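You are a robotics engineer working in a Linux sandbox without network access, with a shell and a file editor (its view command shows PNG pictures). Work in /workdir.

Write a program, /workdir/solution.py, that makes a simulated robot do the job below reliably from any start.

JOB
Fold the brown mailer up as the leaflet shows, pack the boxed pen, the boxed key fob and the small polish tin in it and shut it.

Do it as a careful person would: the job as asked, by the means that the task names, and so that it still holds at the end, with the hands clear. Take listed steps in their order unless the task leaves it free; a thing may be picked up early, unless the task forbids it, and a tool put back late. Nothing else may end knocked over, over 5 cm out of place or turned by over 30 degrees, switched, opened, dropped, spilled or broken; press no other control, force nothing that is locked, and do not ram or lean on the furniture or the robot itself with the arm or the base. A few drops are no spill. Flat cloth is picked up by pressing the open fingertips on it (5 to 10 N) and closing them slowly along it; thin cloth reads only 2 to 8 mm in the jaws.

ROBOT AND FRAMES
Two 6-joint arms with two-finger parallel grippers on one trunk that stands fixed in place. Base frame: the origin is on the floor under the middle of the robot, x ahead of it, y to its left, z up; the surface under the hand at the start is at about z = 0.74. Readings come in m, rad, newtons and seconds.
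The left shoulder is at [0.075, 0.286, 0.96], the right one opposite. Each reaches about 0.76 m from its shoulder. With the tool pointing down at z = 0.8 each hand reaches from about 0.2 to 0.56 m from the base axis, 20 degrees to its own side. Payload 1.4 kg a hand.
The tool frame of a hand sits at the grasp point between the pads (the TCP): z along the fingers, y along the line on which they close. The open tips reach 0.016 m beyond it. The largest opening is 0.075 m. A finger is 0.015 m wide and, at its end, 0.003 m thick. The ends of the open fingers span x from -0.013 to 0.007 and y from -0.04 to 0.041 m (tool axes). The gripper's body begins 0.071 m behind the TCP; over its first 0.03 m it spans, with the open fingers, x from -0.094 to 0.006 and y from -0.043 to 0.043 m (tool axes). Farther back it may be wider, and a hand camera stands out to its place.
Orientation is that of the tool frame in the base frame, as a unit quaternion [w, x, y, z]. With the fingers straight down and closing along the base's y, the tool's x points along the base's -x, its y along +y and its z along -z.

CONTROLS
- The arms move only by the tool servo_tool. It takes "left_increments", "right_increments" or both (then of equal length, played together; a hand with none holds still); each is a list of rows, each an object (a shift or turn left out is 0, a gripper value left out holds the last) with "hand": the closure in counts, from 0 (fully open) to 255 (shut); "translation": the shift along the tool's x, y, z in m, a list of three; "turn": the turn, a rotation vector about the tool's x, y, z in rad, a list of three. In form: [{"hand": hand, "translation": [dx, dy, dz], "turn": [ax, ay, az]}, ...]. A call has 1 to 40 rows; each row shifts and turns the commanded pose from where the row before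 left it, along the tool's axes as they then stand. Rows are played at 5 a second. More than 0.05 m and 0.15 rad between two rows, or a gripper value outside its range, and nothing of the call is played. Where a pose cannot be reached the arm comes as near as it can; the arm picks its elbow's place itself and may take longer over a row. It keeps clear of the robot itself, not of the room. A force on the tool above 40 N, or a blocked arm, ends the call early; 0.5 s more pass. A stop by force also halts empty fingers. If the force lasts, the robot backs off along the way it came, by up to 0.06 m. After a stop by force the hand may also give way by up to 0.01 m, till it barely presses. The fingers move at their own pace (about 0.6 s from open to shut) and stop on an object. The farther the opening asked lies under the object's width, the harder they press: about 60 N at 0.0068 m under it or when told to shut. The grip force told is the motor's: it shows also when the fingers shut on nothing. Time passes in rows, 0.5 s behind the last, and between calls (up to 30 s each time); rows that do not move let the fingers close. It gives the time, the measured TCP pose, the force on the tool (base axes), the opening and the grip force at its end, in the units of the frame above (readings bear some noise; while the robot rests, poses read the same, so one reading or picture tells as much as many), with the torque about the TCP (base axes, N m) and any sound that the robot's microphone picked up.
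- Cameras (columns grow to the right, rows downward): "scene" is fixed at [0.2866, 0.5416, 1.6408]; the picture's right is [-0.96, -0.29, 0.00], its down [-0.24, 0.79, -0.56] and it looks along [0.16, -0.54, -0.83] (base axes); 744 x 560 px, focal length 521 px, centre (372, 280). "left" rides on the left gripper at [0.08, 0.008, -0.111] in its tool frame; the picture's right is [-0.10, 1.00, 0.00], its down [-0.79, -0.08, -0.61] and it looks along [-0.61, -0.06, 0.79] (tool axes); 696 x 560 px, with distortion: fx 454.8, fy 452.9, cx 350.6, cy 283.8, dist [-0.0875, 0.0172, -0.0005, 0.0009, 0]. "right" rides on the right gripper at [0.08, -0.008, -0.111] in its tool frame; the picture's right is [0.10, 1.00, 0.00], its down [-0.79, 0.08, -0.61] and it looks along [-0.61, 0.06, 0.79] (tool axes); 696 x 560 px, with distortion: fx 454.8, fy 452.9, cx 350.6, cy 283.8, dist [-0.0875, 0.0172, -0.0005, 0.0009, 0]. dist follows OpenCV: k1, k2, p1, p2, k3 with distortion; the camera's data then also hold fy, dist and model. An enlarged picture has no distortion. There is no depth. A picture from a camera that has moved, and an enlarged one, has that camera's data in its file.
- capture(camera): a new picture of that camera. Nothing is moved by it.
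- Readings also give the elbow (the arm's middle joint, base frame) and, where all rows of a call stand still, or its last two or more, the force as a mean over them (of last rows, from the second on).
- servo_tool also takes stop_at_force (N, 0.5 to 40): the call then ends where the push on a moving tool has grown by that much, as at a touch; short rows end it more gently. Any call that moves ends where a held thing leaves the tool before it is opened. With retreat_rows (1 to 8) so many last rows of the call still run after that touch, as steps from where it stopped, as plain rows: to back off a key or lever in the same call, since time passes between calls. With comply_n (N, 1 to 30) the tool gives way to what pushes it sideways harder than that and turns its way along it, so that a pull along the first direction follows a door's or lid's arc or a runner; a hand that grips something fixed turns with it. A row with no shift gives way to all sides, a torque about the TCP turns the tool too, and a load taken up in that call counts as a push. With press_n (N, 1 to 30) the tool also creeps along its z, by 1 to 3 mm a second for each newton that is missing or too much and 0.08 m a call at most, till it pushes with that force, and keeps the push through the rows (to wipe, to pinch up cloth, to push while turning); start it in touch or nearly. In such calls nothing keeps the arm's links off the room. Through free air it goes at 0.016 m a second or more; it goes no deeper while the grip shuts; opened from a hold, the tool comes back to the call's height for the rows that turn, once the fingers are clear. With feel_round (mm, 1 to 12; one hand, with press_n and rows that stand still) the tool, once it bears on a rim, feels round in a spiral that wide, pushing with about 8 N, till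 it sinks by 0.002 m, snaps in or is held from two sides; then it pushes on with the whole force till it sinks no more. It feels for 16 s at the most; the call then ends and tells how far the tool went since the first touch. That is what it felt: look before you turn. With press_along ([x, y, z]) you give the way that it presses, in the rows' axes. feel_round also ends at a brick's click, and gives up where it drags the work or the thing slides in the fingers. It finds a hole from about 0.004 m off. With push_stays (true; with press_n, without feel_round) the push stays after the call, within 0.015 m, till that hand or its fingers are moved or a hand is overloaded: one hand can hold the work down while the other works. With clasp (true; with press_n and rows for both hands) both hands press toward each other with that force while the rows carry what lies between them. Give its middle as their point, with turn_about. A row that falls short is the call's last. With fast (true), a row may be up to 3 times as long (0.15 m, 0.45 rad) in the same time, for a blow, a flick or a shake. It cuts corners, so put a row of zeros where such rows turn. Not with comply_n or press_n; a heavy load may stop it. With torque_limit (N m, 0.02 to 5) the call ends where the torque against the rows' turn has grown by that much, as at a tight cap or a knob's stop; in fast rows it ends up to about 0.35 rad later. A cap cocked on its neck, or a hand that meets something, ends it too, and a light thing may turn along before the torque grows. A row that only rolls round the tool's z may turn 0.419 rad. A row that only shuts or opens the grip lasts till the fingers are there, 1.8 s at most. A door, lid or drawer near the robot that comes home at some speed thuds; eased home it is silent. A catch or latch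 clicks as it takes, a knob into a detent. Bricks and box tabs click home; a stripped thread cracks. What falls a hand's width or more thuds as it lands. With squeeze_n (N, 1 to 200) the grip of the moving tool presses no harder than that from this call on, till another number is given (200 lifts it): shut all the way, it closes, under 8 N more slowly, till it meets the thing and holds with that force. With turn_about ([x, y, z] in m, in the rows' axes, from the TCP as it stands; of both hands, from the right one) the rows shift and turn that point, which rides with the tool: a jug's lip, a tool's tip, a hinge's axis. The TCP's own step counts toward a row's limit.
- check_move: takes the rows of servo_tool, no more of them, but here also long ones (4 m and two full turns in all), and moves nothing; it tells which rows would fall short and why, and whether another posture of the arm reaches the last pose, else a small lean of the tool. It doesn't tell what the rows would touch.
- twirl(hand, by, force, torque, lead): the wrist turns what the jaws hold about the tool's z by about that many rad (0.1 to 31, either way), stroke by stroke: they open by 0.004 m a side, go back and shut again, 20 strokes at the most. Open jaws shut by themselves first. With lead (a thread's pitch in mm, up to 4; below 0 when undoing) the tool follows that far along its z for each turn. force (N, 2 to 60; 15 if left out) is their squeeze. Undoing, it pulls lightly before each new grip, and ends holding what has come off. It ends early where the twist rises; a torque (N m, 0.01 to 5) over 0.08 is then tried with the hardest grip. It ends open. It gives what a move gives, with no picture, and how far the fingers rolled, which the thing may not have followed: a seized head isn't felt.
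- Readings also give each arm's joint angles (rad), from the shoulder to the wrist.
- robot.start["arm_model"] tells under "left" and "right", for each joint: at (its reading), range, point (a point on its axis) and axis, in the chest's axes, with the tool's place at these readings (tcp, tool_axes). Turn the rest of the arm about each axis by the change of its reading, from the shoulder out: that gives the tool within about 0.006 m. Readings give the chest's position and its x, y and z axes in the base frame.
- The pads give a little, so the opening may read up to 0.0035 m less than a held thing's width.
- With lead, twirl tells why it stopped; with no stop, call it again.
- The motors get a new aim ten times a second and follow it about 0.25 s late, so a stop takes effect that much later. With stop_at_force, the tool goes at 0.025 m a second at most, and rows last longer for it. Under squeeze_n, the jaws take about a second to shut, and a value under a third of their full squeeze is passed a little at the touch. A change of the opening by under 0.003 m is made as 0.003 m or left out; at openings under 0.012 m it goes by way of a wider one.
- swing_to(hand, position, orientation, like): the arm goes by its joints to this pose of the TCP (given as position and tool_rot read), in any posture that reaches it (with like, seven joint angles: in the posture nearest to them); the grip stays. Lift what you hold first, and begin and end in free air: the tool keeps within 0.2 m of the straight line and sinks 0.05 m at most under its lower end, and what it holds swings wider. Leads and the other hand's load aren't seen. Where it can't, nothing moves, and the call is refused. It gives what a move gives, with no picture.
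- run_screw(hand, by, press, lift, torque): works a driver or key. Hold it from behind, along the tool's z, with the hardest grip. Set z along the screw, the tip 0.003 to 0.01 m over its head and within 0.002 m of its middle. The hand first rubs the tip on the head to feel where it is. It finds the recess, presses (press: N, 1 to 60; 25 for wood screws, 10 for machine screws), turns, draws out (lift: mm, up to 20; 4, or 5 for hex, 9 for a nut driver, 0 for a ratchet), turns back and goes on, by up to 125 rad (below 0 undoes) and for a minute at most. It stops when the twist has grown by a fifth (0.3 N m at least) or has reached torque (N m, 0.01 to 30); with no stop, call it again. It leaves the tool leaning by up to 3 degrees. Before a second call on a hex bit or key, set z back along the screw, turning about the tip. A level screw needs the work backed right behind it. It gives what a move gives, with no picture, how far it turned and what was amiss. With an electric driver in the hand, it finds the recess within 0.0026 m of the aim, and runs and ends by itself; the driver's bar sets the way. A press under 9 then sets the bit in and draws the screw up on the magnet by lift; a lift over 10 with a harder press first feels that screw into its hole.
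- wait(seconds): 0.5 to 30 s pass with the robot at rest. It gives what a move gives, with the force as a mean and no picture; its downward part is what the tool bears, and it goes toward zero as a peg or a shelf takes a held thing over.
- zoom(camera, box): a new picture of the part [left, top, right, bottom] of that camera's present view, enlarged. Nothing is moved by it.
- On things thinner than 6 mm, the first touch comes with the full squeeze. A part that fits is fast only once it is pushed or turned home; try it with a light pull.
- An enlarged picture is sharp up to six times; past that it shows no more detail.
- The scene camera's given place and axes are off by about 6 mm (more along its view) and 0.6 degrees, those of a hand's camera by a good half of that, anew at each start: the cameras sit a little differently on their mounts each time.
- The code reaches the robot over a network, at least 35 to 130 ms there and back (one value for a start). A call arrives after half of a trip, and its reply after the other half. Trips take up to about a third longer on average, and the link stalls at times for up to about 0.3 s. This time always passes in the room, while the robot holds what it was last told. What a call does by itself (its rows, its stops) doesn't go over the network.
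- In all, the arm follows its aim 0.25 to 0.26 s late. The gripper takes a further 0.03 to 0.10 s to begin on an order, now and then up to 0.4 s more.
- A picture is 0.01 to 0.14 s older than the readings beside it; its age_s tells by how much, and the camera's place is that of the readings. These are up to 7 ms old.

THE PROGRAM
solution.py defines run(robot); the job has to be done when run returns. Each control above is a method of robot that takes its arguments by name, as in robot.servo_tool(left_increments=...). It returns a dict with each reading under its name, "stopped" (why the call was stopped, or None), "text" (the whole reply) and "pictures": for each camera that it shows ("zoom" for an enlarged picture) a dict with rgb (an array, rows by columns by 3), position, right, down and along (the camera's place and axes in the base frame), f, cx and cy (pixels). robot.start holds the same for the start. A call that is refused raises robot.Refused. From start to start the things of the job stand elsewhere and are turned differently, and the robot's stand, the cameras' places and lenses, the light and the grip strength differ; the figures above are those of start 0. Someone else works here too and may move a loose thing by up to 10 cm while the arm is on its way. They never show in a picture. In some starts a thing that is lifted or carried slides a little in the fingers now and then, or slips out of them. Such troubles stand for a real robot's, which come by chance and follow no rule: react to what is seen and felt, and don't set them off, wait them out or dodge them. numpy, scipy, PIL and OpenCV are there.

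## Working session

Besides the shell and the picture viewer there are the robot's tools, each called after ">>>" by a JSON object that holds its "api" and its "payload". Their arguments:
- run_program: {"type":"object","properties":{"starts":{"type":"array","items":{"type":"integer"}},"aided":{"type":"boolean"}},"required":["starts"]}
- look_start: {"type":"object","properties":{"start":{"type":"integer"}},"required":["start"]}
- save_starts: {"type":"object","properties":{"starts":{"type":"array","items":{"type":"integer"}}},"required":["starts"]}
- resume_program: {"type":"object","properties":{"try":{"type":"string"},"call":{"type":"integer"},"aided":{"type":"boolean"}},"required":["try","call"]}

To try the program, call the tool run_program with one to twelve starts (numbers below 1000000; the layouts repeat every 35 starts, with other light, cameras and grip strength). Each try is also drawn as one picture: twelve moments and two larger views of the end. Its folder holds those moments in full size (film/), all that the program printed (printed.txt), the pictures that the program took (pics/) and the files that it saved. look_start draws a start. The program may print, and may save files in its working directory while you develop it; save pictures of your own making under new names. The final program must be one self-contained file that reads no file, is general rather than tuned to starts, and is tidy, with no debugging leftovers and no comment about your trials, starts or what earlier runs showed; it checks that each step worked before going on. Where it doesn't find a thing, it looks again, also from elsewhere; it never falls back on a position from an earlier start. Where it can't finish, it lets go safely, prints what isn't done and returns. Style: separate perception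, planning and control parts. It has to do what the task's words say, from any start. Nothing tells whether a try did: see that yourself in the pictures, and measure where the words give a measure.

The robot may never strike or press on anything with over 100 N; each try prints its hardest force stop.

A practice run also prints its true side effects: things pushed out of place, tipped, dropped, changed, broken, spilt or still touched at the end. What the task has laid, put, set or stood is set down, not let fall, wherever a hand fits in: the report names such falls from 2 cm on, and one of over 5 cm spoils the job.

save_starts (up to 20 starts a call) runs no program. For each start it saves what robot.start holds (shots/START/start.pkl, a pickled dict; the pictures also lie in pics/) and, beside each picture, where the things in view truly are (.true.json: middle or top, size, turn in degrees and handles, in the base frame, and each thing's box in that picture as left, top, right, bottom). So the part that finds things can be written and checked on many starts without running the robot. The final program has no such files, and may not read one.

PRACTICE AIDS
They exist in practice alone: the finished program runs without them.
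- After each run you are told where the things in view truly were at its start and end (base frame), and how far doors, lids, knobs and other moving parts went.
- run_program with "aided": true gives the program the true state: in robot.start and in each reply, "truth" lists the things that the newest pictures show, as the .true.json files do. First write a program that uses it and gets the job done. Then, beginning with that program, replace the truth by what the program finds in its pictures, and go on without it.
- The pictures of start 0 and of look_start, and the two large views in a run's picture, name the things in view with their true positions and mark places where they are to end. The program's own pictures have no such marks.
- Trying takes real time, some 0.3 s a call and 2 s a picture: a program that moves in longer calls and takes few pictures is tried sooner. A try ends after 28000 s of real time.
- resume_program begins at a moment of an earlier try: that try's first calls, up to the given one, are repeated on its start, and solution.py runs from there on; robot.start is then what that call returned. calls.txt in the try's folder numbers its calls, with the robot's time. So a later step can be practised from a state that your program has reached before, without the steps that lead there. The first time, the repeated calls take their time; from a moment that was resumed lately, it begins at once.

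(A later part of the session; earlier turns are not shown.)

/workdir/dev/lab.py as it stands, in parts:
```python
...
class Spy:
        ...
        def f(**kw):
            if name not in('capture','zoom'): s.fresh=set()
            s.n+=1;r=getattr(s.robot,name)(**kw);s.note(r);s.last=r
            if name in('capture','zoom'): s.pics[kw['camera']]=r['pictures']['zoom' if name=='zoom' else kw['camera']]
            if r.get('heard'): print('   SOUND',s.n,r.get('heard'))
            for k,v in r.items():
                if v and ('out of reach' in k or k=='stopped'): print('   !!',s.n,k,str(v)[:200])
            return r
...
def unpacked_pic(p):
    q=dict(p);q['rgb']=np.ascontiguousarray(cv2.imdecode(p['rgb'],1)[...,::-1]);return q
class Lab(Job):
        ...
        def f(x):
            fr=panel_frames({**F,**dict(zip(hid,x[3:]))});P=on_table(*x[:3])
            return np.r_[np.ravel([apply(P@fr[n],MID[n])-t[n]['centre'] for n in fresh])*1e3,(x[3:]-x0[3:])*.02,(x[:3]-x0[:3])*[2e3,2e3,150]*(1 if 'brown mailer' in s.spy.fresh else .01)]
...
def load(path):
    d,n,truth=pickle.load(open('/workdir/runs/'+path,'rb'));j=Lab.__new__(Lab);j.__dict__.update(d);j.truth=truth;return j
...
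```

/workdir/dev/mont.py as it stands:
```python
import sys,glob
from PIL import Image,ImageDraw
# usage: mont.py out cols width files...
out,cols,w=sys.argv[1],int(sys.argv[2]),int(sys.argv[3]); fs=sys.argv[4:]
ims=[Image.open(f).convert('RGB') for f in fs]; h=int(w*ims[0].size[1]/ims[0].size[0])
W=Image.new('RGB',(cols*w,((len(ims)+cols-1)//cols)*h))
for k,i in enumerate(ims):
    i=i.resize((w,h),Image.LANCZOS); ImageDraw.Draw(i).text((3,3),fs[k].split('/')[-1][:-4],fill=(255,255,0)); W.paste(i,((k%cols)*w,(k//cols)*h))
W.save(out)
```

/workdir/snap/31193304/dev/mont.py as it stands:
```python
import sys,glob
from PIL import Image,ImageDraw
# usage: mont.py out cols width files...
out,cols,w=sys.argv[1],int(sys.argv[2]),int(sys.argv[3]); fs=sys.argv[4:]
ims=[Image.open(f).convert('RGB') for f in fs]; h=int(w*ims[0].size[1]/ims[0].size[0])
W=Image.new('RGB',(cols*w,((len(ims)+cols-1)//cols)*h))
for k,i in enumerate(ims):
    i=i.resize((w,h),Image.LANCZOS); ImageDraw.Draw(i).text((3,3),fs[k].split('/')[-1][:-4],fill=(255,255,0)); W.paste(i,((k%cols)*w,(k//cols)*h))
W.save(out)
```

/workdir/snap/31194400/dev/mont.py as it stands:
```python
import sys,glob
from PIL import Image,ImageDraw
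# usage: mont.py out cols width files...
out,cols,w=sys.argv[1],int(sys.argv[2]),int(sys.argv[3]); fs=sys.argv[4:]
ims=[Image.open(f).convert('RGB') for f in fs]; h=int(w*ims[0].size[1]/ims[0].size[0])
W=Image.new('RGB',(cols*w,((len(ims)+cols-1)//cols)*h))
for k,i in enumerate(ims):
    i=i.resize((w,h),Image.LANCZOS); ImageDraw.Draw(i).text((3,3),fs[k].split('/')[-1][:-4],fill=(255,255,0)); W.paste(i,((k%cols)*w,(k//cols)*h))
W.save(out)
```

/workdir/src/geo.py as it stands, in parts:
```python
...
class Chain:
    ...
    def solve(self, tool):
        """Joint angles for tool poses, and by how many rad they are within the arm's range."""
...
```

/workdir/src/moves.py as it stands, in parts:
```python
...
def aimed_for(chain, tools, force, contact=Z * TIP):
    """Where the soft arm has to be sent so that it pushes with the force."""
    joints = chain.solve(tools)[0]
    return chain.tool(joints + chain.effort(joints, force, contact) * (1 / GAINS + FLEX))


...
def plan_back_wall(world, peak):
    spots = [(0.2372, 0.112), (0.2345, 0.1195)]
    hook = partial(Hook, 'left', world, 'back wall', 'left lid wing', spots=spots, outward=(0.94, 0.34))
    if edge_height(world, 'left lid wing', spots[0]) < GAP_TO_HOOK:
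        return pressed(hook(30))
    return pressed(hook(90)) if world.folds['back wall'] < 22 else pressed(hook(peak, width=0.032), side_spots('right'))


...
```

```bash
cd /workdir; grep -v "^    Press" runs/087_start0/log.txt | cut -c1-150 | sed -n '/^LOOK 6[3-9]/,$p' | head -60; echo ======; grep "^LOOK\|^PLAN\|TROUBLE\|settled\|drawn" runs/087_start9/log.txt | sed 's/hid:.*//' | cut -c1-130 | head -90
```

```text
LOOK 68 144s (0.342 0.168 -3.9) d8  hid: TF LBE LLWg LOW LWT LIW | real 121 cpu 13
PLAN lift the back wall 0.94
    Hook left 30 z [-0.8 -2.3 -9.7] x [ 4.4 -8.8  1.7] spot [234.5 119.5   0. ] f0.90
  in 85 173s [4.5 1.  2. ] F[-3.2 -1.5 -2.2] k1.0 
  stage 30 86 176s [-28.3 -10.8 -21.1] F[0.4 0.2 0.7] k1.0 
  off 88 180s [ 1.   1.7 -3. ] F[-0.3  0.5  3.3] k1.0 
LOOK 97 191s (0.342 0.168 -3.9) d0  hid: TF LBE LLWg LOW LWT LIW | real 160 cpu 16
PLAN lift the back wall 0.91
    Hook left 30 z [-0.8 -2.3 -9.7] x [ 4.4 -8.8  1.7] spot [234.5 119.5   0. ] f0.90
  in 113 219s [6.4 1.1 2.1] F[-3.  -1.6 -3.1] k1.0 
  stage 30 114 222s [ 2.2  1.4 -1. ] F[-4.5 -0.9  0.1] k1.0 BW25 L13 LLWg12
  off 116 226s [ 1.2  1.8 -1.5] F[-0.3  0.5  3.2] k1.7 BW4
LOOK 125 238s (0.343 0.168 -3.9) d0 BW4 hid: TF LBE LLWg LOW LWT LIW | real 199 cpu 18
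PLAN lift the back wall 0.63
    Hook left 90 z [ 0.7 -5.2 -8.5] x [-4.4  7.5 -4.9] spot [234.5 119.5   0. ] f0.15
  in 139 265s [ 1.6  3.1 -0.6] F[-2.  -1.1 -1.2] k1.0 BW4
  stage 20 140 267s [ 3.3  3.6 -4. ] F[-2.1 -0.7  1.2] k1.0 BW20 L7 LLWg8
  stage 36 141 268s [ 1.4  3.9 -0. ] F[-2.2 -0.9  1.3] k2.0 BW34 L10 LLWg12
  stage 52 142 270s [ 1.1  4.4 -0.4] F[-2.5 -0.8  1.6] k2.2 BW49 L10 LLWg12
  stage 66 143 272s [-0.1  4.8  0.2] F[-1.9 -1.1  0.3] k2.2 BW63 L10 LLWg12
  stage 79 144 274s [-5.6  2.8 -1.8] F[-1.6 -1.  -0.3] k2.2 BW78 L10 LLWg10
  stage 90 145 275s [-5.   2.5 -3.4] F[-1.6 -0.6  0.9] k1.8 BW89 L9 LLWg10
  off 147 279s [ 3.1  1.5 -1.3] F[-1.2  0.8  4.5] k1.4 BW35
LOOK 155 292s (0.343 0.168 -4.2) d0 BW35 hid: LFE LBE LOW LWT LIW | real 253 cpu 21
PLAN lift the front wall -inf
    place [40.8 17.5 10. ] 1.21 155 292s 
PLAN drag 0.00
  dragged 170 330s [-9.9  2.7  1.7] F[ 1.7 -0.1 -6.5] k0.0 BW33
  dragged 171 331s [10.7  0.4  1.8] F[-0.8 -0.2 -6.4] k0.0 BW33
  dragged 172 332s [-10.    2.3   1.2] F[  3.1   0.3 -11.7] k0.0 BW33
  dragged 173 332s [9.6 0.2 1.4] F[-1.8  0.2 -9. ] k0.0 BW33
LOOK 183 352s (0.395 0.175 2.8) d13 BW33 hid: LFE LBE LLWg LOW LWT LIW | real 310 cpu 30
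PLAN lift the front wall 1.02
    Rock left 16 z [ 5.4  5.6 -6.3] x [-7.7  0.3 -6.4] spot [160.  20.   3.] f0.36
    Prop right 42 z [ 4.2  1.7 -8.9] x [ 0.7 -9.8 -1.6] spot [-131.5  -40.     0. ] f0.00
  in 192 370s [ 3.6 -1.9  3.6] F[ 0.4  0.  -0.5] k1.0 BW33
  stage 16 193 371s [ 0.9 -1.4  1. ] F[ 0.6  0.1 -0.5] k1.0 BW33
   !! 194 right hand out of reach, approached as far as the arm can row 21 (row 21: the arm would meet the other arm; short by 0.022 m and 0.07 rad)
  TROUBLE right hand out of reach, approached as far as the arm can: row 21 (row 21: the arm would meet the other arm; short by 0.022 m and 0.07 rad) 
LOOK 204 393s (0.405 0.175 2.5) d7 BW33 L-53 hid: L TF LBE LLWg LWT LIW | real 337 cpu 34
PLAN lift the front wall 1.04
    Rock left 16 z [ 0.8 -1.4 -9.9] x [-8.7 -5.  -0. ] spot [160.  20.   3.] f0.45
    Prop right 42 z [ 5.   0.  -8.7] x [  0. -10.  -0.] spot [-131.5  -75.     0. ] f0.00
  in 212 410s [-2.3  0.5 -3.6] F[ 0.   0.2 -0.1] k1.0 BW33
  stage 16 213 412s [ 0.8 -0.9  5.2] F[ 0.2 -0.5 -2.9] k1.0 BW33
  under 216 419s [-1.2 -0.1 -0.9] F[ 0.6 -0.4 -1.4] k1.0 BW30
  off 218 423s [ 2.2 -0.1 -2. ] F[ 0.1 -0.  -0.5] k2.2 BW30
  stage 42 225 435s [ -6.4   0.7 -11.9] F[ 1.6 -0.2  3.1] k1.0 FW46 BW30
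  off 227 439s [-0.6 -1.3 -3.7] F[-0.3 -0.2  0.5] k1.4 FW20 BW30
LOOK 234 452s (0.389 0.177 2.4) d16 FW20 BW30 hid: TF LBE LLWg LOW LWT LIW | real 383 cpu 39
PLAN fold up the back wall 0.36
    Hook left 154 z [ 2.6 -0.  -9.7] x [  0.  -10.    0.1] spot [234.5 119.5   0. ] f0.00
  in 247 484s [5.3 0.6 1.8] F[-3.2  0.2 -0.2] k1.0 FW20 BW27
  stage 46 248 486s [7.1 1.6 3.5] F[-2.4 -0.9 -0. ] k1.0 FW20 BW46
  stage 62 249 488s [0.4 2.3 5.1] F[-1.7 -1.  -0.8] k2.2 BW65 L3
  stage 75 250 490s [-5.9  1.2 -1.8] F[-0.  -0.9  0.2] k2.0 BW80 L5
  stage 88 251 491s [-6.3  1.2 -4.1] F[-1.  -0.2  0.6] k1.5 L6
  stage 101 252 493s [-4.2 -0.5 -1.8] F[-0.9 -0.  -0. ] k1.0 L6 LLWg2
  stage 115 253 494s [-0.8 -0.2 -0.8] F[-0.9  0.3  0.8] k0.8 L6 LLWg2
  stage 128 254 496s [-1.7 -0.6  0. ] F[-0.1 -0.  -1. ] k0.7 L6 LLWg2
======
LOOK 40 103s (0.386 0.120 27.1) d0  
PLAN lift the back wall 1.20
LOOK 65 150s (0.386 0.120 27.1) d0 BW5 
PLAN lift the back wall 0.77
LOOK 92 212s (0.386 0.121 27.2) d1 BW31 
PLAN lift the front wall 1.21
  TROUBLE left hand out of reach, approached as far as the arm can: row 1 (row 1: the arm would meet the other arm; short by 0.01 
LOOK 103 232s (0.386 0.121 27.3) d0 BW31 
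PLAN lift the front wall 1.21
LOOK 133 284s (0.386 0.120 27.4) d0 FW4 BW30 
PLAN lift the front wall 1.21
LOOK 164 337s (0.386 0.120 27.5) d0 FW9 BW30 
PLAN fold up the back wall -inf
PLAN drag 0.00
LOOK 187 383s (0.404 0.164 14.4) d11 FW9 BW30 
PLAN fold up the back wall 0.32
  settled 209 420s [ 5.6 -0.1  1.3] F[-2.   0.3 -0.3] k1.6 L27 LLWg6 RBE-9
LOOK 218 435s (0.404 0.165 14.7) d1 FW9 BW78 L12 
PLAN fold up the front wall 0.59
LOOK 243 489s (0.404 0.165 14.6) d0 FW44 BW78 L12 
PLAN fold up the front wall 0.60
  settled 259 528s [-0.7 -1.8  7. ] F[  8.5  -0.2 -17.1] k2.2 FW144 BW78 LFE-15 RFE-15
LOOK 268 552s (0.406 0.166 13.8) d3 FW78 BW78 L12 LFE-4 RFE-4 
PLAN fold in the right back ear 0.29
PLAN drag 0.00
LOOK 297 606s (0.409 0.169 12.3) d6 FW78 BW78 L11 LFE-4 RFE-4 
PLAN fold in the right back ear 0.40
  settled 317 647s [ 0.7 -1.7 -3.7] F[-2.9 -2.9  4.2] k1.7 FW78 BW33 RBE88
LOOK 327 672s (0.410 0.168 12.4) d1 FW78 BW48 L10 LFE-4 RFE-4 RBE85 
PLAN fold in the right front ear 0.59
  settled 344 709s [ 0.5 -0.  -2. ] F[-0.4 -1.8  2. ] k0.7 FW74 BW48 RFE155
LOOK 353 728s (0.410 0.168 12.4) d0 FW73 BW48 L10 LFE-4 RFE82 RBE48 
PLAN fold in the left back ear -0.11
PLAN drag 0.00
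LOOK 380 795s (0.410 0.170 11.9) d5 FW73 BW49 L10 LFE-4 RFE82 RBE48 
PLAN fold in the left back ear -inf
PLAN drag 0.00
LOOK 406 842s (0.409 0.171 11.5) d5 FW73 BW49 L10 LFE-4 RFE82 RBE48 
PLAN fold in the left back ear 0.19
  settled 426 875s [-3.6 -1.4 -3.1] F[-3.   2.5  2.3] k1.0 FW73 BW52 LBE133
LOOK 435 893s (0.410 0.172 11.6) d1 FW73 BW49 L10 LFE-4 LBE73 RFE82 RBE48 
PLAN fold in the left back ear 0.57
  settled 450 923s [ 0.4 -2.9 -0.8] F[-1.6  1.2  1.9] k0.5 FW73 BW52 LBE73
LOOK 459 942s (0.410 0.172 11.6) d0 FW73 BW52 L10 LFE-4 LBE73 RFE82 RBE48 
PLAN fold in the left back ear 0.57
  settled 476 975s [-5.9  1.6 -5.5] F[-2.   2.   5.5] k0.5 FW73 BW54 LBE120
LOOK 485 995s (0.411 0.172 11.8) d1 FW67 BW54 L10 LFE-4 LBE74 RFE82 RBE48 
PLAN fold in the left back ear 0.56
  settled 502 1027s [-5.3 -0.5 -2.9] F[-0.7  1.2  5.5] k0.5 FW67 BW55 LBE125
LOOK 511 1047s (0.411 0.172 11.7) d0 FW67 BW55 L10 LFE-4 LBE76 RFE82 RBE48 
PLAN fold in the left front ear 0.44
  settled 530 1082s [-1.3 -1.8 -1.8] F[-0.7  2.5  3.9] k0.5 FW73 BW55 LFE158
LOOK 539 1098s (0.412 0.174 11.6) d2 FW73 BW55 L10 LFE87 LBE76 RFE82 RBE48 
PLAN set the back wall upright -inf
  TROUBLE the arms find no way 539 1098s 
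LOOK 546 1102s (0.412 0.174 11.6) d0 FW73 BW55 L10 LFE87 LBE76 RFE82 RBE48 
PLAN set the front wall upright 0.86
  drawn 554 1118s [ 1.5  0.1 -2.5] F[ 1.9 -0.  -9.7] k1.0 FW92 BW55 LFE90 RFE82
LOOK 562 1127s (0.414 0.175 10.6) d2 FW79 BW55 L10 LFE87 LBE76 RFE82 RBE48 
PLAN fold up the right wall 1.13
LOOK 589 1174s (0.414 0.175 10.5) d0 FW79 BW55 L10 LFE87 LBE76 RFE82 RBE48 RWT4 RIW-2 
PLAN fold up the right wall 1.07
LOOK 616 1214s (0.414 0.175 10.5) d0 FW79 BW55 L10 LFE87 LBE76 RFE82 RBE48 RWT13 
PLAN fold up the right wall 0.80
  settled 634 1246s [ 0.3 -2.1 -1.9] F[-0.5 -0.4  3.1] k0.6 FW78 BW52 ROW86 RWT33 RIW12
LOOK 645 1263s (0.414 0.174 10.5) d1 FW78 BW53 L10 LFE87 LBE76 RFE82 RBE48 ROW44 RWT14 
PLAN fold up the left wall 1.27
LOOK 671 1308s (0.414 0.174 10.5) d0 FW78 BW53 L10 LFE87 LBE76 LWT4 RFE82 RBE48 ROW44 RWT12 
PLAN fold up the left wall 1.25
LOOK 696 1353s (0.414 0.175 10.3) d1 FW78 BW53 L10 LFE87 LBE76 LWT15 LIW2 RFE82 RBE48 ROW47 RWT3 
PLAN fold up the left wall 0.76
  settled 715 1384s [ 0.6 -2.1 -2.3] F[0.2 0.  1.2] k0.6 FW78 BW53 LOW89 LWT32 LIW11
LOOK 726 1401s (0.414 0.176 10.2) d1 FW78 BW53 L10 LFE87 LBE76 LOW45 LWT18 LIW4 RFE82 RBE48 ROW41 RWT19 
PLAN roll the right inner wall over 1.00
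  TROUBLE the right inner wall is stuck 746 1438s 
LOOK 756 1453s (0.414 0.177 10.5) d1 FW65 BW58 L10 LFE87 LBE76 LOW44 LWT18 LIW4 RFE82 RBE48 ROW56 RWT21 RIW24 
PLAN roll the right inner wall over 0.87
  TROUBLE the right inner wall does not go down 791 1534s 
LOOK 804 1554s (0.418 0.184 12.6) d8 FW67 BW63 L10 LFE87 LBE76 LOW43 LWT17 LIW3 RFE82 RBE48 ROW57 RWT21 RIW66 
PLAN roll the right inner wall over 0.88
  settled 824 1591s [  1.2 -11.5  -3.4] F[-1.   3.8 -0.9] k0.5 FW67 BW65 ROW6 RWT31 RIW96
  TROUBLE stopped in row 6 (right hand): the held thing left the tool; the commanded pose is now the measured one 839 1612s 
LOOK 850 1635s (0.418 0.184 12.9) d1 FW79 BW64 L10 LFE87 LBE76 LOW47 LWT9 LIW3 RFE80 RBE67 ROW13 RWT20 RIW73 
PLAN roll the right inner wall over 0.94
  settled 872 1674s [-1.1 -9.3 -4.2] F[ 0.3  1.4 -0. ] k0.5 FW79 BW68 RWT27 RIW106
LOOK 895 1715s (0.427 0.181 8.2) d9 FW79 BW65 L8 LFE87 LBE76 LOW45 LWT12 LIW3 RFE67 RBE67 ROW12 RWT20 RIW78 
```

```bash
cd /workdir; grep "^LOOK\|^PLAN\|TROUBLE\|settled\|drawn\|place\|dragged" runs/087_start2/log.txt | sed 's/hid:.*//' | cut -c1-150 | head -70; echo =====; grep -v "^    Press" runs/087_start17/log.txt | sed 's/hid:.*//' | cut -c1-130 | head -30
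```

```text
LOOK 39 97s (0.320 0.165 18.8) d1  
PLAN lift the back wall 1.30
  TROUBLE stopped in row 9 (right hand): the force on the tool passed its limit at 40 N (the readings are from after the stop); the commanded pose is 
LOOK 65 143s (0.319 0.165 19.0) d1  
PLAN lift the back wall 1.30
LOOK 92 192s (0.296 0.141 23.2) d33  
PLAN lift the back wall 1.35
LOOK 118 240s (0.277 0.119 26.7) d29  
PLAN lift the back wall 1.32
LOOK 144 290s (0.262 0.102 30.1) d23  
PLAN lift the back wall 1.31
LOOK 172 340s (0.249 0.084 33.9) d22  
PLAN lift the back wall 1.30
LOOK 198 390s (0.237 0.072 37.4) d17  
PLAN lift the back wall 1.25
LOOK 224 443s (0.228 0.062 40.4) d13  
=====
/workdir/runs/087_start17 Thu Dec 31 19:45:44 2026
BLANK (0.331 0.099 20.8) true (0.341 0.090 21.3) z 0.7397 0.356005108005612 384 0.7983367983367984 ['leaflet', 'pen', 'fob', 'tin'
left True [] [4.9 1.4 3.1 5.  2.8 1.6 3. ] [ 1.  -0.4  0.1  3.1  2.3  0.4]
right True [] [1.1 2.3 2.3 2.1 2.1 2.5 2.3] [-0.7 -0.2 -0.1 -1.1 -0.4 -0.3]
LOOK 40 99s (0.331 0.099 21.1) d0  
PLAN lift the back wall 1.36
    Hook left 30 z [-1.6 -0.6 -9.8] x [-3.4  9.4 -0. ] spot [234.5 119.5   0. ] f0.90
  in 57 132s [ 3.9 -1.3  1.3] F[-2.8 -1.1 -2. ] k1.0 
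  stage 30 58 135s [ 1.2 -1.3 -2.5] F[-4.9 -0.7  2. ] k1.0 BW26 L12 LLWg8
  off 60 139s [-1.8  1.  -0.1] F[ 0.2 -0.6  6.9] k2.2 BW5
LOOK 70 150s (0.332 0.100 21.1) d1 BW6 L-12 
PLAN lift the back wall 1.35
    Hook left 30 z [-1.6 -0.6 -9.8] x [-3.4  9.4  0. ] spot [234.5 119.5   0. ] f0.90
  in 87 183s [ 1.4 -1.7  1.2] F[-2.6 -1.  -1.2] k1.0 BW4
  stage 30 88 185s [-1.7 -1.8 -2.4] F[-3.6 -0.7  0.6] k1.0 BW26 L10 LLWg4
  off 90 189s [-2.1 -0.6 -0.9] F[ 0.5 -0.2  7.3] k1.5 BW5
LOOK 100 201s (0.331 0.100 21.1) d0 BW5 L-10 
PLAN lift the back wall 1.36
    Hook left 30 z [-1.6 -0.6 -9.8] x [-3.4  9.4  0. ] spot [234.5 119.5   0. ] f0.90
  in 116 233s [ 1.8 -1.3  1.1] F[-2.8 -0.9 -0.2] k1.0 BW4
  stage 30 117 235s [-2.3 -1.5 -1.1] F[-3.7 -0.5  0.1] k1.0 BW27 L10 LLWg4
  off 119 239s [-2.4  1.3 -0.6] F[ 0.6 -0.6  7. ] k0.9 BW5
LOOK 129 250s (0.331 0.100 21.1) d0 BW5 L-11 
PLAN lift the back wall 1.35
    Hook left 30 z [-1.6 -0.6 -9.8] x [-3.4  9.4  0. ] spot [234.5 119.5   0. ] f0.90
  in 146 283s [-0.1 -0.1  1.3] F[-2.8 -1.1  0. ] k1.0 BW5
  stage 30 147 285s [-3.7  0.2 -0.9] F[-3.3 -0.8  0. ] k1.0 BW28 L10 LLWg4
  off 149 289s [-3.   1.7  1.1] F[ 0.6 -0.6  6.7] k0.6 BW6
LOOK 159 300s (0.332 0.100 21.1) d0 BW6 L-13 
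PLAN lift the back wall 1.35
```

```bash
cd /workdir; sed -n '/^LOOK 297/,/^LOOK 327/p' runs/087_start9/log.txt | cut -c1-140; sed -n '/^LOOK 318/,/^LOOK 347/p;/^LOOK 401/,/^LOOK 431/p' runs/087_start0/log.txt | cut -c1-140;  head -22 runs/087_start2/log.txt | cut -c1-200
```

```text
LOOK 297 606s (0.409 0.169 12.3) d6 FW78 BW78 L11 LFE-4 RFE-4 hid: RBE ROW RWT RIW | real 519 cpu 60
PLAN fold in the right back ear 0.40
    Ear right 154 z [ 1.3  8.8 -4.6] x [-9.3  2.7  2.6] spot [  92. -146.    0.] f0.23
    Press left 0 z [ 3.1 -2.8 -9.1] x [ 1.4  9.6 -2.5] spot [10. 30.  3.] f0.00
  in 310 637s [-4.1 -0.3 -6.7] F[-1.3 -1.4  0.6] k1.0 FW78 BW78 RBE8
  stage 36 311 639s [-8.9  0.9 -4.9] F[-0.1  0.9  0. ] k1.0 FW78 BW79 RBE45
  stage 66 312 641s [-6.5  1.1 -6.1] F[0.1 0.1 0.6] k0.5 FW78 BW79 RBE70
  stage 96 313 642s [-11.    0.9 -11.3] F[0.8 0.  0.6] k0.5 FW78 BW74 RBE93
  stage 126 314 644s [-10.5  -0.   -8.2] F[ 2.   1.1 -0.4] k0.5 FW78 BW59 RBE92
  stage 154 315 646s [-2.4 -2.2 -6.2] F[-0.  -0.6 -0.3] k1.4 FW78 BW37 RBE88
  settled 317 647s [ 0.7 -1.7 -3.7] F[-2.9 -2.9  4.2] k1.7 FW78 BW33 RBE88
  off 319 652s [-1.   0.3 -4.5] F[-0.9 -1.   0.4] k1.7 FW78 BW48 RBE48
LOOK 327 672s (0.410 0.168 12.4) d1 FW78 BW48 L10 LFE-4 RFE-4 RBE85 hid: RBE ROW RWT RIW | real 575 cpu 67
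LOOK 318 610s (0.389 0.178 2.3) d1 FW79 BW78 L12 RFE-7 hid: LFE LBE LOW LWT LIW | real 526 cpu 56
PLAN fold in the right back ear 0.40
    Ear right 154 z [-1.1  7.6 -6.4] x [-9.7  0.6  2.3] spot [  92. -146.    0.] f0.39
    Press left 0 z [ 2.  -3.7 -9.1] x [ 0.7 -9.2  3.9] spot [10. 80.  3.] f0.00
  in 332 642s [-0.9 -1.5 -3.9] F[ 0.4  0.7 -0.3] k1.0 FW79 BW78
  stage 35 333 644s [-7.9 -2.4 -3.3] F[ 0.8  2.9 -0.8] k1.0 BW78 RBE40
  stage 65 334 646s [-5.2 -2.4 -5.5] F[ 0.7  2.3 -0.8] k0.6 BW78 RBE64
  stage 95 335 647s [-4.2 -2.7 -5.7] F[ 1.   2.3 -1.3] k0.7 BW78 RBE92
  stage 125 336 649s [-3.1 -2.5 -2.4] F[ 3.1  4.1 -3.7] k1.0 FW79 BW75 RBE120
  stage 154 337 650s [ 1.8 -1.8 -0.3] F[ 1.7  1.1 -1.4] k1.5 FW79 BW72 RBE152
  settled 337 650s [ 1.8 -1.8 -0.3] F[ 1.7  1.1 -1.4] k1.3 FW79 BW72 RBE152
  off 339 654s [-1.9 -0.8 -3. ] F[-0.1 -0.2 -0.2] k1.3 FW79 BW64 RBE76
LOOK 347 676s (0.389 0.178 2.2) d1 FW79 BW64 L11 RFE-7 RBE76 hid: LFE LBE LOW LWT LIW | real 578 cpu 63
LOOK 401 781s (0.393 0.176 3.8) d14 FW73 BW63 L10 LFE-7 RFE80 RBE76 hid: LBE LOW LWT LIW ROW | real 683 cpu 84
PLAN fold in the left back ear 0.30
    Ear left 154 z [-0.6 -7.  -7.2] x [-5.9 -5.5  5.8] spot [ 92. 146.   0.] f0.31
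    Press right 0 z [ 3.4  5.1 -7.9] x [ 2.5 -8.6 -4.4] spot [ 30. -30.   3.] f0.00
  in 414 810s [-1.8  0.9 -2.5] F[-1.4 -0.4 -1.4] k1.0 FW73 BW67 LBE6
  stage 36 415 812s [-6.   0.2 -0.3] F[ 0.1 -1.6 -0.1] k1.0 FW73 BW82 LBE32
  stage 66 416 814s [-3.   2.3 -0.3] F[ 0.4 -2.5 -3.3] k0.6 FW73 BW82 LBE60
  stage 96 417 816s [-8.7 -1.5 -1.7] F[ 1.6 -2.  -1.4] k0.7 FW73 BW77 LBE97
  stage 126 418 817s [-16.4  -3.   -5.2] F[ 3.5 -2.  -2.6] k0.6 FW73 BW70 LBE95
  stage 154 419 819s [-22.5  -9.2  -5.8] F[ 5.3 -0.4 -2.5] k2.0 FW73 BW83 LBE118
  settled 421 820s [ 1.6 -3.1  2.3] F[ 3.3 -0.1 -1. ] k2.2 FW73 BW71 LBE108
  off 423 824s [5.1 2.5 1.6] F[-0.3 -0.1 -0. ] k2.2 FW73 BW69 LBE60
LOOK 431 841s (0.404 0.182 -3.8) d13 FW72 BW69 L10 LFE-7 LBE85 RFE77 RBE76 hid: LBE LLWg LOW LWT LIW | real 733 cpu 91
/workdir/runs/087_start2 Thu Dec 31 19:45:31 2026
BLANK (0.319 0.164 18.6) true (0.329 0.157 18.6) z 0.7444 0.3499562523223102 280 0.684596577017115 ['leaflet', 'pen', 'fob', 'tin', 'board']
left True [] [3.2 2.  1.  3.  2.1 3.1] [ 0.4  0.3  0.5 -0.9  0.2  2.7]
right True [] [3.7 1.8 1.5 1.7 2.  2.5 2.9] [-0.7  0.1 -0.2 -3.9 -1.   4.5]
LOOK 39 97s (0.320 0.165 18.8) d1  hid: TF LIW | real 64 cpu 8
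PLAN lift the back wall 1.30
    Hook left 30 z [-1.3 -1.4 -9.8] x [-3.5  9.3 -0.9] spot [234.5 119.5   0. ] f0.90
    Press right 0 z [ 1.4  4.  -9.1] x [-4.2 -8.1 -4.2] spot [-30.  30.   3.] f0.00
  in 55 128s [ 2.3 -2.2  1.1] F[-2.6 -1.1 -2.2] k1.0 
   !! 56 stopped stopped in row 9 (right hand): the force on the tool passed its limit at 40 N (the readings are from after the stop); the commanded pose is now the measured one
  TROUBLE stopped in row 9 (right hand): the force on the tool passed its limit at 40 N (the readings are from after the stop); the commanded pose is now the measured one 57 131s 
LOOK 65 143s (0.319 0.165 19.0) d1  hid: TF LLWg LIW | real 104 cpu 10
PLAN lift the back wall 1.30
    Hook left 30 z [-1.3 -1.4 -9.8] x [-3.5  9.3 -0.9] spot [234.5 119.5   0. ] f0.90
    Press right 0 z [ 1.4  4.  -9.1] x [-4.2 -8.1 -4.2] spot [-30.  30.   3.] f0.00
  in 81 174s [ 4.7 -1.   1.3] F[-3.  -1.3 -1.8] k1.0 
  stage 30 82 177s [-28.9   0.1 -19.2] F[-0.6 -0.1  2.3] k1.0 
  off 84 181s [ 0.1 -0.9 -2. ] F[ 0.  -0.2  6.8] k1.0 
LOOK 92 192s (0.296 0.141 23.2) d33  hid: TF LLWg LIW | real 133 cpu 12
PLAN lift the back wall 1.35
    Hook left 30 z [-1.6 -0.6 -9.8] x [-3.4  9.4  0. ] spot [234.5 119.5   0. ] f0.90
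    Press right 0 z [-0.5  4.2 -9.1] x [-4.7 -8.1 -3.5] spot [-30.  30.   3.] f0.00
```

```bash
cd /workdir; cat src/geo.py | sed -n 75,226p
```

```text
def twist(vector):
    return pose(rot(vector[3:6]), vector[:3])


def untwist(frame):
    return np.r_[frame[:3, 3], rotvec(frame[:3, :3])]


def axes(z, x):
    """Orientation with the given z axis and its x axis as near as may be to the given one."""
    z = unit(z)
    y = unit(np.cross(z, x))
    return np.stack(np.broadcast_arrays(np.cross(y, z), y, z), -1)


def on_table(x, y, yaw):
    return pose(rot(Z, yaw), np.stack(np.broadcast_arrays(x, y, TABLE), -1))


def heading(frame):
    return np.arctan2(frame[..., 1, 0], frame[..., 0, 0])


def gap(first, second):
    """Distance and angle between two poses."""
    step = untwist(inv(first) @ second)
    return np.linalg.norm(step[:3]), np.linalg.norm(step[3:])


def line(start, ends, step=0.01, turn=0.08):
    """Poses in small steps from the start through the ends."""
    path = []
    for end in ends:
        distance, angle = gap(start, end)
        count = max(1, int(np.ceil(max(distance / step, angle / turn))))
        path += [start @ twist(untwist(inv(start) @ end) * (k + 1) / count) for k in range(count)]
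        start = end
    return path


def grid(*ranges):
    """All combinations of the values, as one flat array for each range."""
    return [values.ravel() for values in np.meshgrid(*ranges, indexing='ij')]


# ======================================================================================================================
# Model of an arm
# ======================================================================================================================

STRAIGHT = np.array([0, 0, np.pi / 2, 0, np.pi / 2, 0])
LOWEST = np.array([-2.583, -1.536, 0.035, -1.536, 0.035, -2.059])
HIGHEST = np.array([3.019, 2.059, 3.054, 1.536, 3.107, 2.059])
GAINS = np.array([80, 80, 80, 10, 10, 10])
FLEX = np.array([0, 0.06, 0.06, 0.55, 0.55, 0]) * DEG
OPEN = 0.075
TIP = 0.015
HEEL = np.array([0.006, 0, -0.067])


class Chain:
    """Kinematics of an arm; base and offset hold what calibration found out about it."""

    def __init__(self, hand):
        self.sign = side = SIGN[hand]
        places = [(0.06, 0.9191), (0.08, 0.96), (0.08, 1.224), (0.325, 1.284), (0.399, 1.284), (0.4343, 1.284)]
        self.points = np.array([(x, 0.3 * side, z) for x, z in places])
        self.axes = np.array([-side * Z, Y, Y, Y, side * Z, -side * X])
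        self.home = pose(axes(X, -Z), [0.5653, 0.3 * side, 1.24])
        self.base, self.offset = np.eye(4), np.zeros(6)

    def links(self, joints):
        """How each link has moved from the straight posture."""
        steps = about(self.points, self.axes, joints + self.offset - STRAIGHT)
        frames = [self.base]
        for k in range(6):
            frames.append(frames[-1] @ steps[..., k, :, :])
        return np.stack(frames[1:], -3)

    def tool(self, joints):
        return self.links(joints)[..., 5, :, :] @ self.home

    def joint_lines(self, joints):
        links = self.links(joints)
        return turned(links, self.points) + links[..., :3, 3], turned(links, self.axes)

    def jacobian(self, joints):
        points, directions = self.joint_lines(joints)
        return np.r_[np.cross(directions, self.tool(joints)[:3, 3] - points).T, directions.T]

    def effort(self, joints, force, contact=Z * TIP):
        """Torque on each joint while the hand's point of contact pushes with the force."""
        points, directions = self.joint_lines(joints)
        tip = (self.tool(joints) @ shift(contact))[..., None, :3, 3]
        return np.cross(directions, tip - points) @ force

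    def solve(self, tool):
        """Joint angles for tool poses, and by how many rad they are within the arm's range."""
        tool = inv(self.base) @ tool
        wrist = tool[..., :3, 3] - 0.044 * tool[..., :3, 0] - 0.1663 * tool[..., :3, 2] - self.points[0]
        azimuth = np.arctan2(wrist[..., 1], wrist[..., 0])
        local = rot(Z, -azimuth) @ tool[..., :3, :3] @ self.home[:3, :3].T
        yaw = np.arcsin(np.clip(local[..., 1, 0], -1, 1))
        pitch = (np.arctan2(-local[..., 2, 0], local[..., 0, 0]) + 1.5) % (2 * np.pi) - 1.5
        rest = rot(Z, -yaw) @ rot(Y, -pitch) @ local
        roll = np.arctan2(rest[..., 2, 1], rest[..., 1, 1])
        out = np.hypot(wrist[..., 0], wrist[..., 1]) - 0.02 - 0.074 * np.cos(pitch)
        up = wrist[..., 2] - 0.0409 + 0.074 * np.sin(pitch)
        upper, fore, span = 0.264, np.hypot(0.245, 0.06), np.hypot(out, up)
        bend = np.arccos(np.clip((span ** 2 - upper ** 2 - fore ** 2) / (2 * upper * fore), -1, 1))
        shoulder = np.arctan2(out, up) - np.arctan2(fore * np.sin(bend), upper + fore * np.cos(bend))
        elbow = bend + np.arctan2(0.06, 0.245)
        joints = np.stack([-self.sign * azimuth, shoulder, elbow, pitch - shoulder - elbow + np.pi / 2,
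                           np.pi / 2 + self.sign * yaw, -self.sign * roll], -1) - self.offset
        margin = np.minimum(np.minimum(joints - LOWEST, HIGHEST - joints).min(-1), (bend - 0.25) / 2)
        return joints, margin - 10 * np.maximum(span - upper - fore, 0)


def finger_spheres():
    """Spheres that fill a finger, as x, y from the pad, z and radius in the tool's axes."""
    spheres = []
    for z, back, radius in ((0.0135, -0.0065, 0.0015), (0.007, -0.012, 0.002), (-0.001, -0.019, 0.003),
                            (-0.011, -0.028, 0.004), (-0.023, -0.038, 0.006), (-0.036, -0.05, 0.009),
                            (-0.051, -0.085, 0.012)):
        count = int((0.0065 - back - 2 * radius) / (0.008 + radius)) + 2
        spheres += [(x, radius, z, radius) for x in np.linspace(back + radius, 0.0065 - radius, count)]
    return np.array(spheres)


FINGER = finger_spheres()
PALM = np.array([(x, y, -0.079, 0.019) for x in np.linspace(-0.078, -0.01, 4) for y in (-0.028, 0, 0.028)]
                + [(-0.044, 0, z, 0.034) for z in (-0.11, -0.135, -0.165)]
                + [(x, 0, -0.111, 0.009) for x in (0, 0.02, 0.04, 0.06)] + [(0.083, 0, -0.114, 0.022)])
LIMBS = np.array([(1, 0.08, z, 0.045) for z in (1.1, 1.16, 1.224)]
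                 + [(2, x, 1.284, 0.042) for x in np.linspace(0.11, 0.325, 6)]
                 + [(3, 0.36, 1.32, 0.035), (3, 0.399, 1.33, 0.038)])
RADII = np.r_[FINGER[:, 3], FINGER[:, 3], PALM[:, 3], LIMBS[:, 3]]
DEPTHS = np.r_[FINGER[:, 2], FINGER[:, 2], PALM[:, 2], -np.ones(len(LIMBS))]


def hand_spheres(tool, width):
    finger = FINGER[:, :3] + Y * width / 2
    local = np.r_[finger, finger * [1, -1, 1], PALM[:, :3]]
    return local @ np.swapaxes(tool[..., :3, :3], -1, -2) + tool[..., None, :3, 3]


def arm_spheres(chain, joints, width):
    """Centres of the spheres that fill an arm; RADII holds their sizes."""
    links = chain.links(joints)
    carriers = links[..., LIMBS[:, 0].astype(int), :, :]
    limbs = turned(carriers, np.c_[LIMBS[:, 1], np.full(len(LIMBS), 0.3 * chain.sign), LIMBS[:, 2]])
    return np.concatenate([hand_spheres(links[..., 5, :, :] @ chain.home, width), limbs + carriers[..., :3, 3]], -2)
```

```bash
cd /workdir; ls runs/087_start2 runs/087_start2/film; sed -n 54,58p runs/087_start2/calls.txt | cut -c1-250; python3 - <<'E'
import sys;sys.path.insert(0,'dev')
from lab import *
import glob
fs=sorted(glob.glob('runs/087_start2/looks/*'));print([f.split('/')[-1] for f in fs][:24])
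r=pickle.load(open('runs/087_start2/looks/0065_look.pkl','rb'))
ims=[cv2.resize(unpacked_pic(r['pics'][c])['rgb'],(660,520)) for c in ('scene','left','right')]
r=pickle.load(open([f for f in fs if 'start.pkl' in f][0],'rb'));ims.append(cv2.resize(unpacked_pic(r['pics']['scene'])['rgb'],(660,520)))
cv2.imwrite('/tmp/a.png',np.vstack([np.hstack(ims[:2]),np.hstack(ims[2:])])[...,::-1])
E
```

```text
runs/087_start2:
calls.txt
ck
film
film.png
log.txt
looks
pics
printed.txt
solution.py

runs/087_start2/film:
00_0s.png
01_24s.png
02_47s.png
03_79s.png
04_107s.png
05_133s.png
06_162s.png
07_202s.png
08_240s.png
09_300s.png
10_354s.png
11_443s.png
54 126.5 s servo_tool
55 127.7 s servo_tool
56 130.0 s servo_tool
57 130.8 s swing_to
58 132.0 s servo_tool
['0003_start.pkl', '0004_flat.pkl', '0006_calibrate.pkl', '0008_calibrate.pkl', '0010_calibrate.pkl', '0012_calibrate.pkl', '0014_calibrate.pkl', '0016_calibrate.pkl', '0018_calibrate.pkl', '0021_calibrate.pkl', '0023_calibrate.pkl', '0025_calibrate.pkl', '0027_calibrate.pkl', '0029_calibrate.pkl', '0031_calibrate.pkl', '0033_calibrate.pkl', '0039_look.pkl', '0044_confirm.pkl', '0065_look.pkl', '0070_confirm.pkl', '0092_look.pkl', '0097_confirm.pkl', '0118_look.pkl', '0122_confirm.pkl']
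```

View /tmp/a.png

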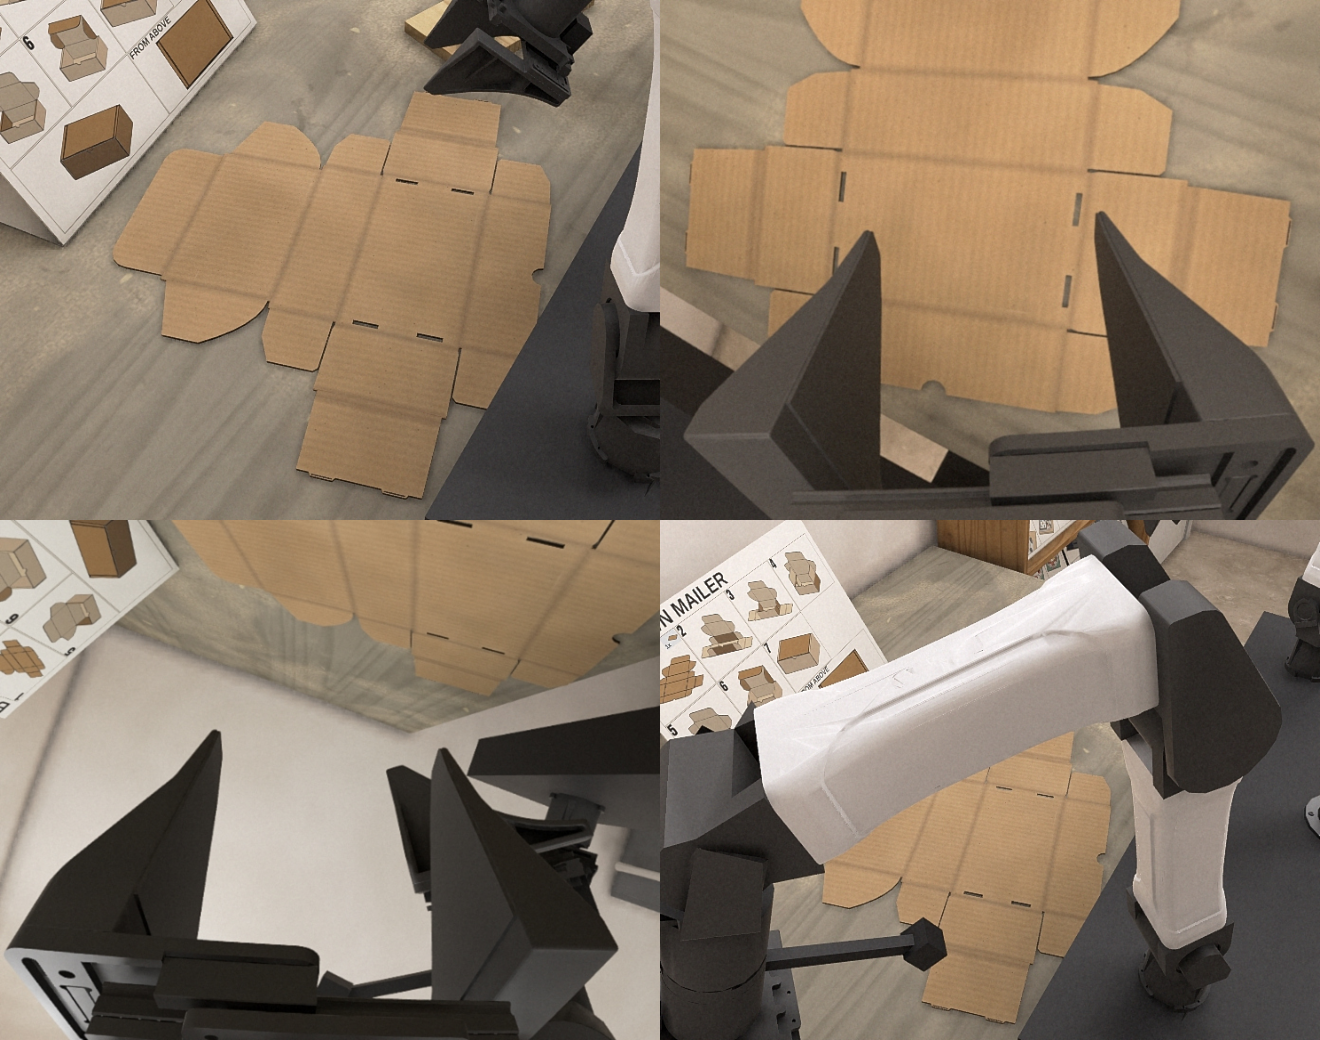

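```bash
cd /workdir; python3 dev/mont.py /tmp/a.png 2 600 runs/087_start2/film/05_133s.png runs/087_start2/film/06_162s.png; cat runs/087_start2/printed.txt | tail -5; python3 - <<'E'
import sys;sys.path.insert(0,'dev')
from lab import *
j=load('087_start2/ck/0039.pkl');w=j.world
sc,m,h=plan_back_wall(w.but(),90)
t=h.at(w.place,-.001);ch=w.chains['right'];q=ch.solve(t)[0];print(q/DEG, t[:3,3]*1e3)
ta=aimed_for(ch,t,-Z*15);print(ta[:3,3]*1e3,ch.solve(ta)[0]/DEG, ch.solve(ta)[1])
E
```

```text
EXC Trouble('could not lift the back wall; stopped in row 9 (right hand): the force on the tool passed its limit at 40 N (the readings are from after the stop); the commanded pose is now the measured one'
[ 60.8  59.7  66.9  35.7  77.4 -23.9] [281.6 177.  758. ]
[253.2 114.9 690.7] [ 60.9  65.7  70.3  41.   79.5 -24.2] 0.36641111919685987
```

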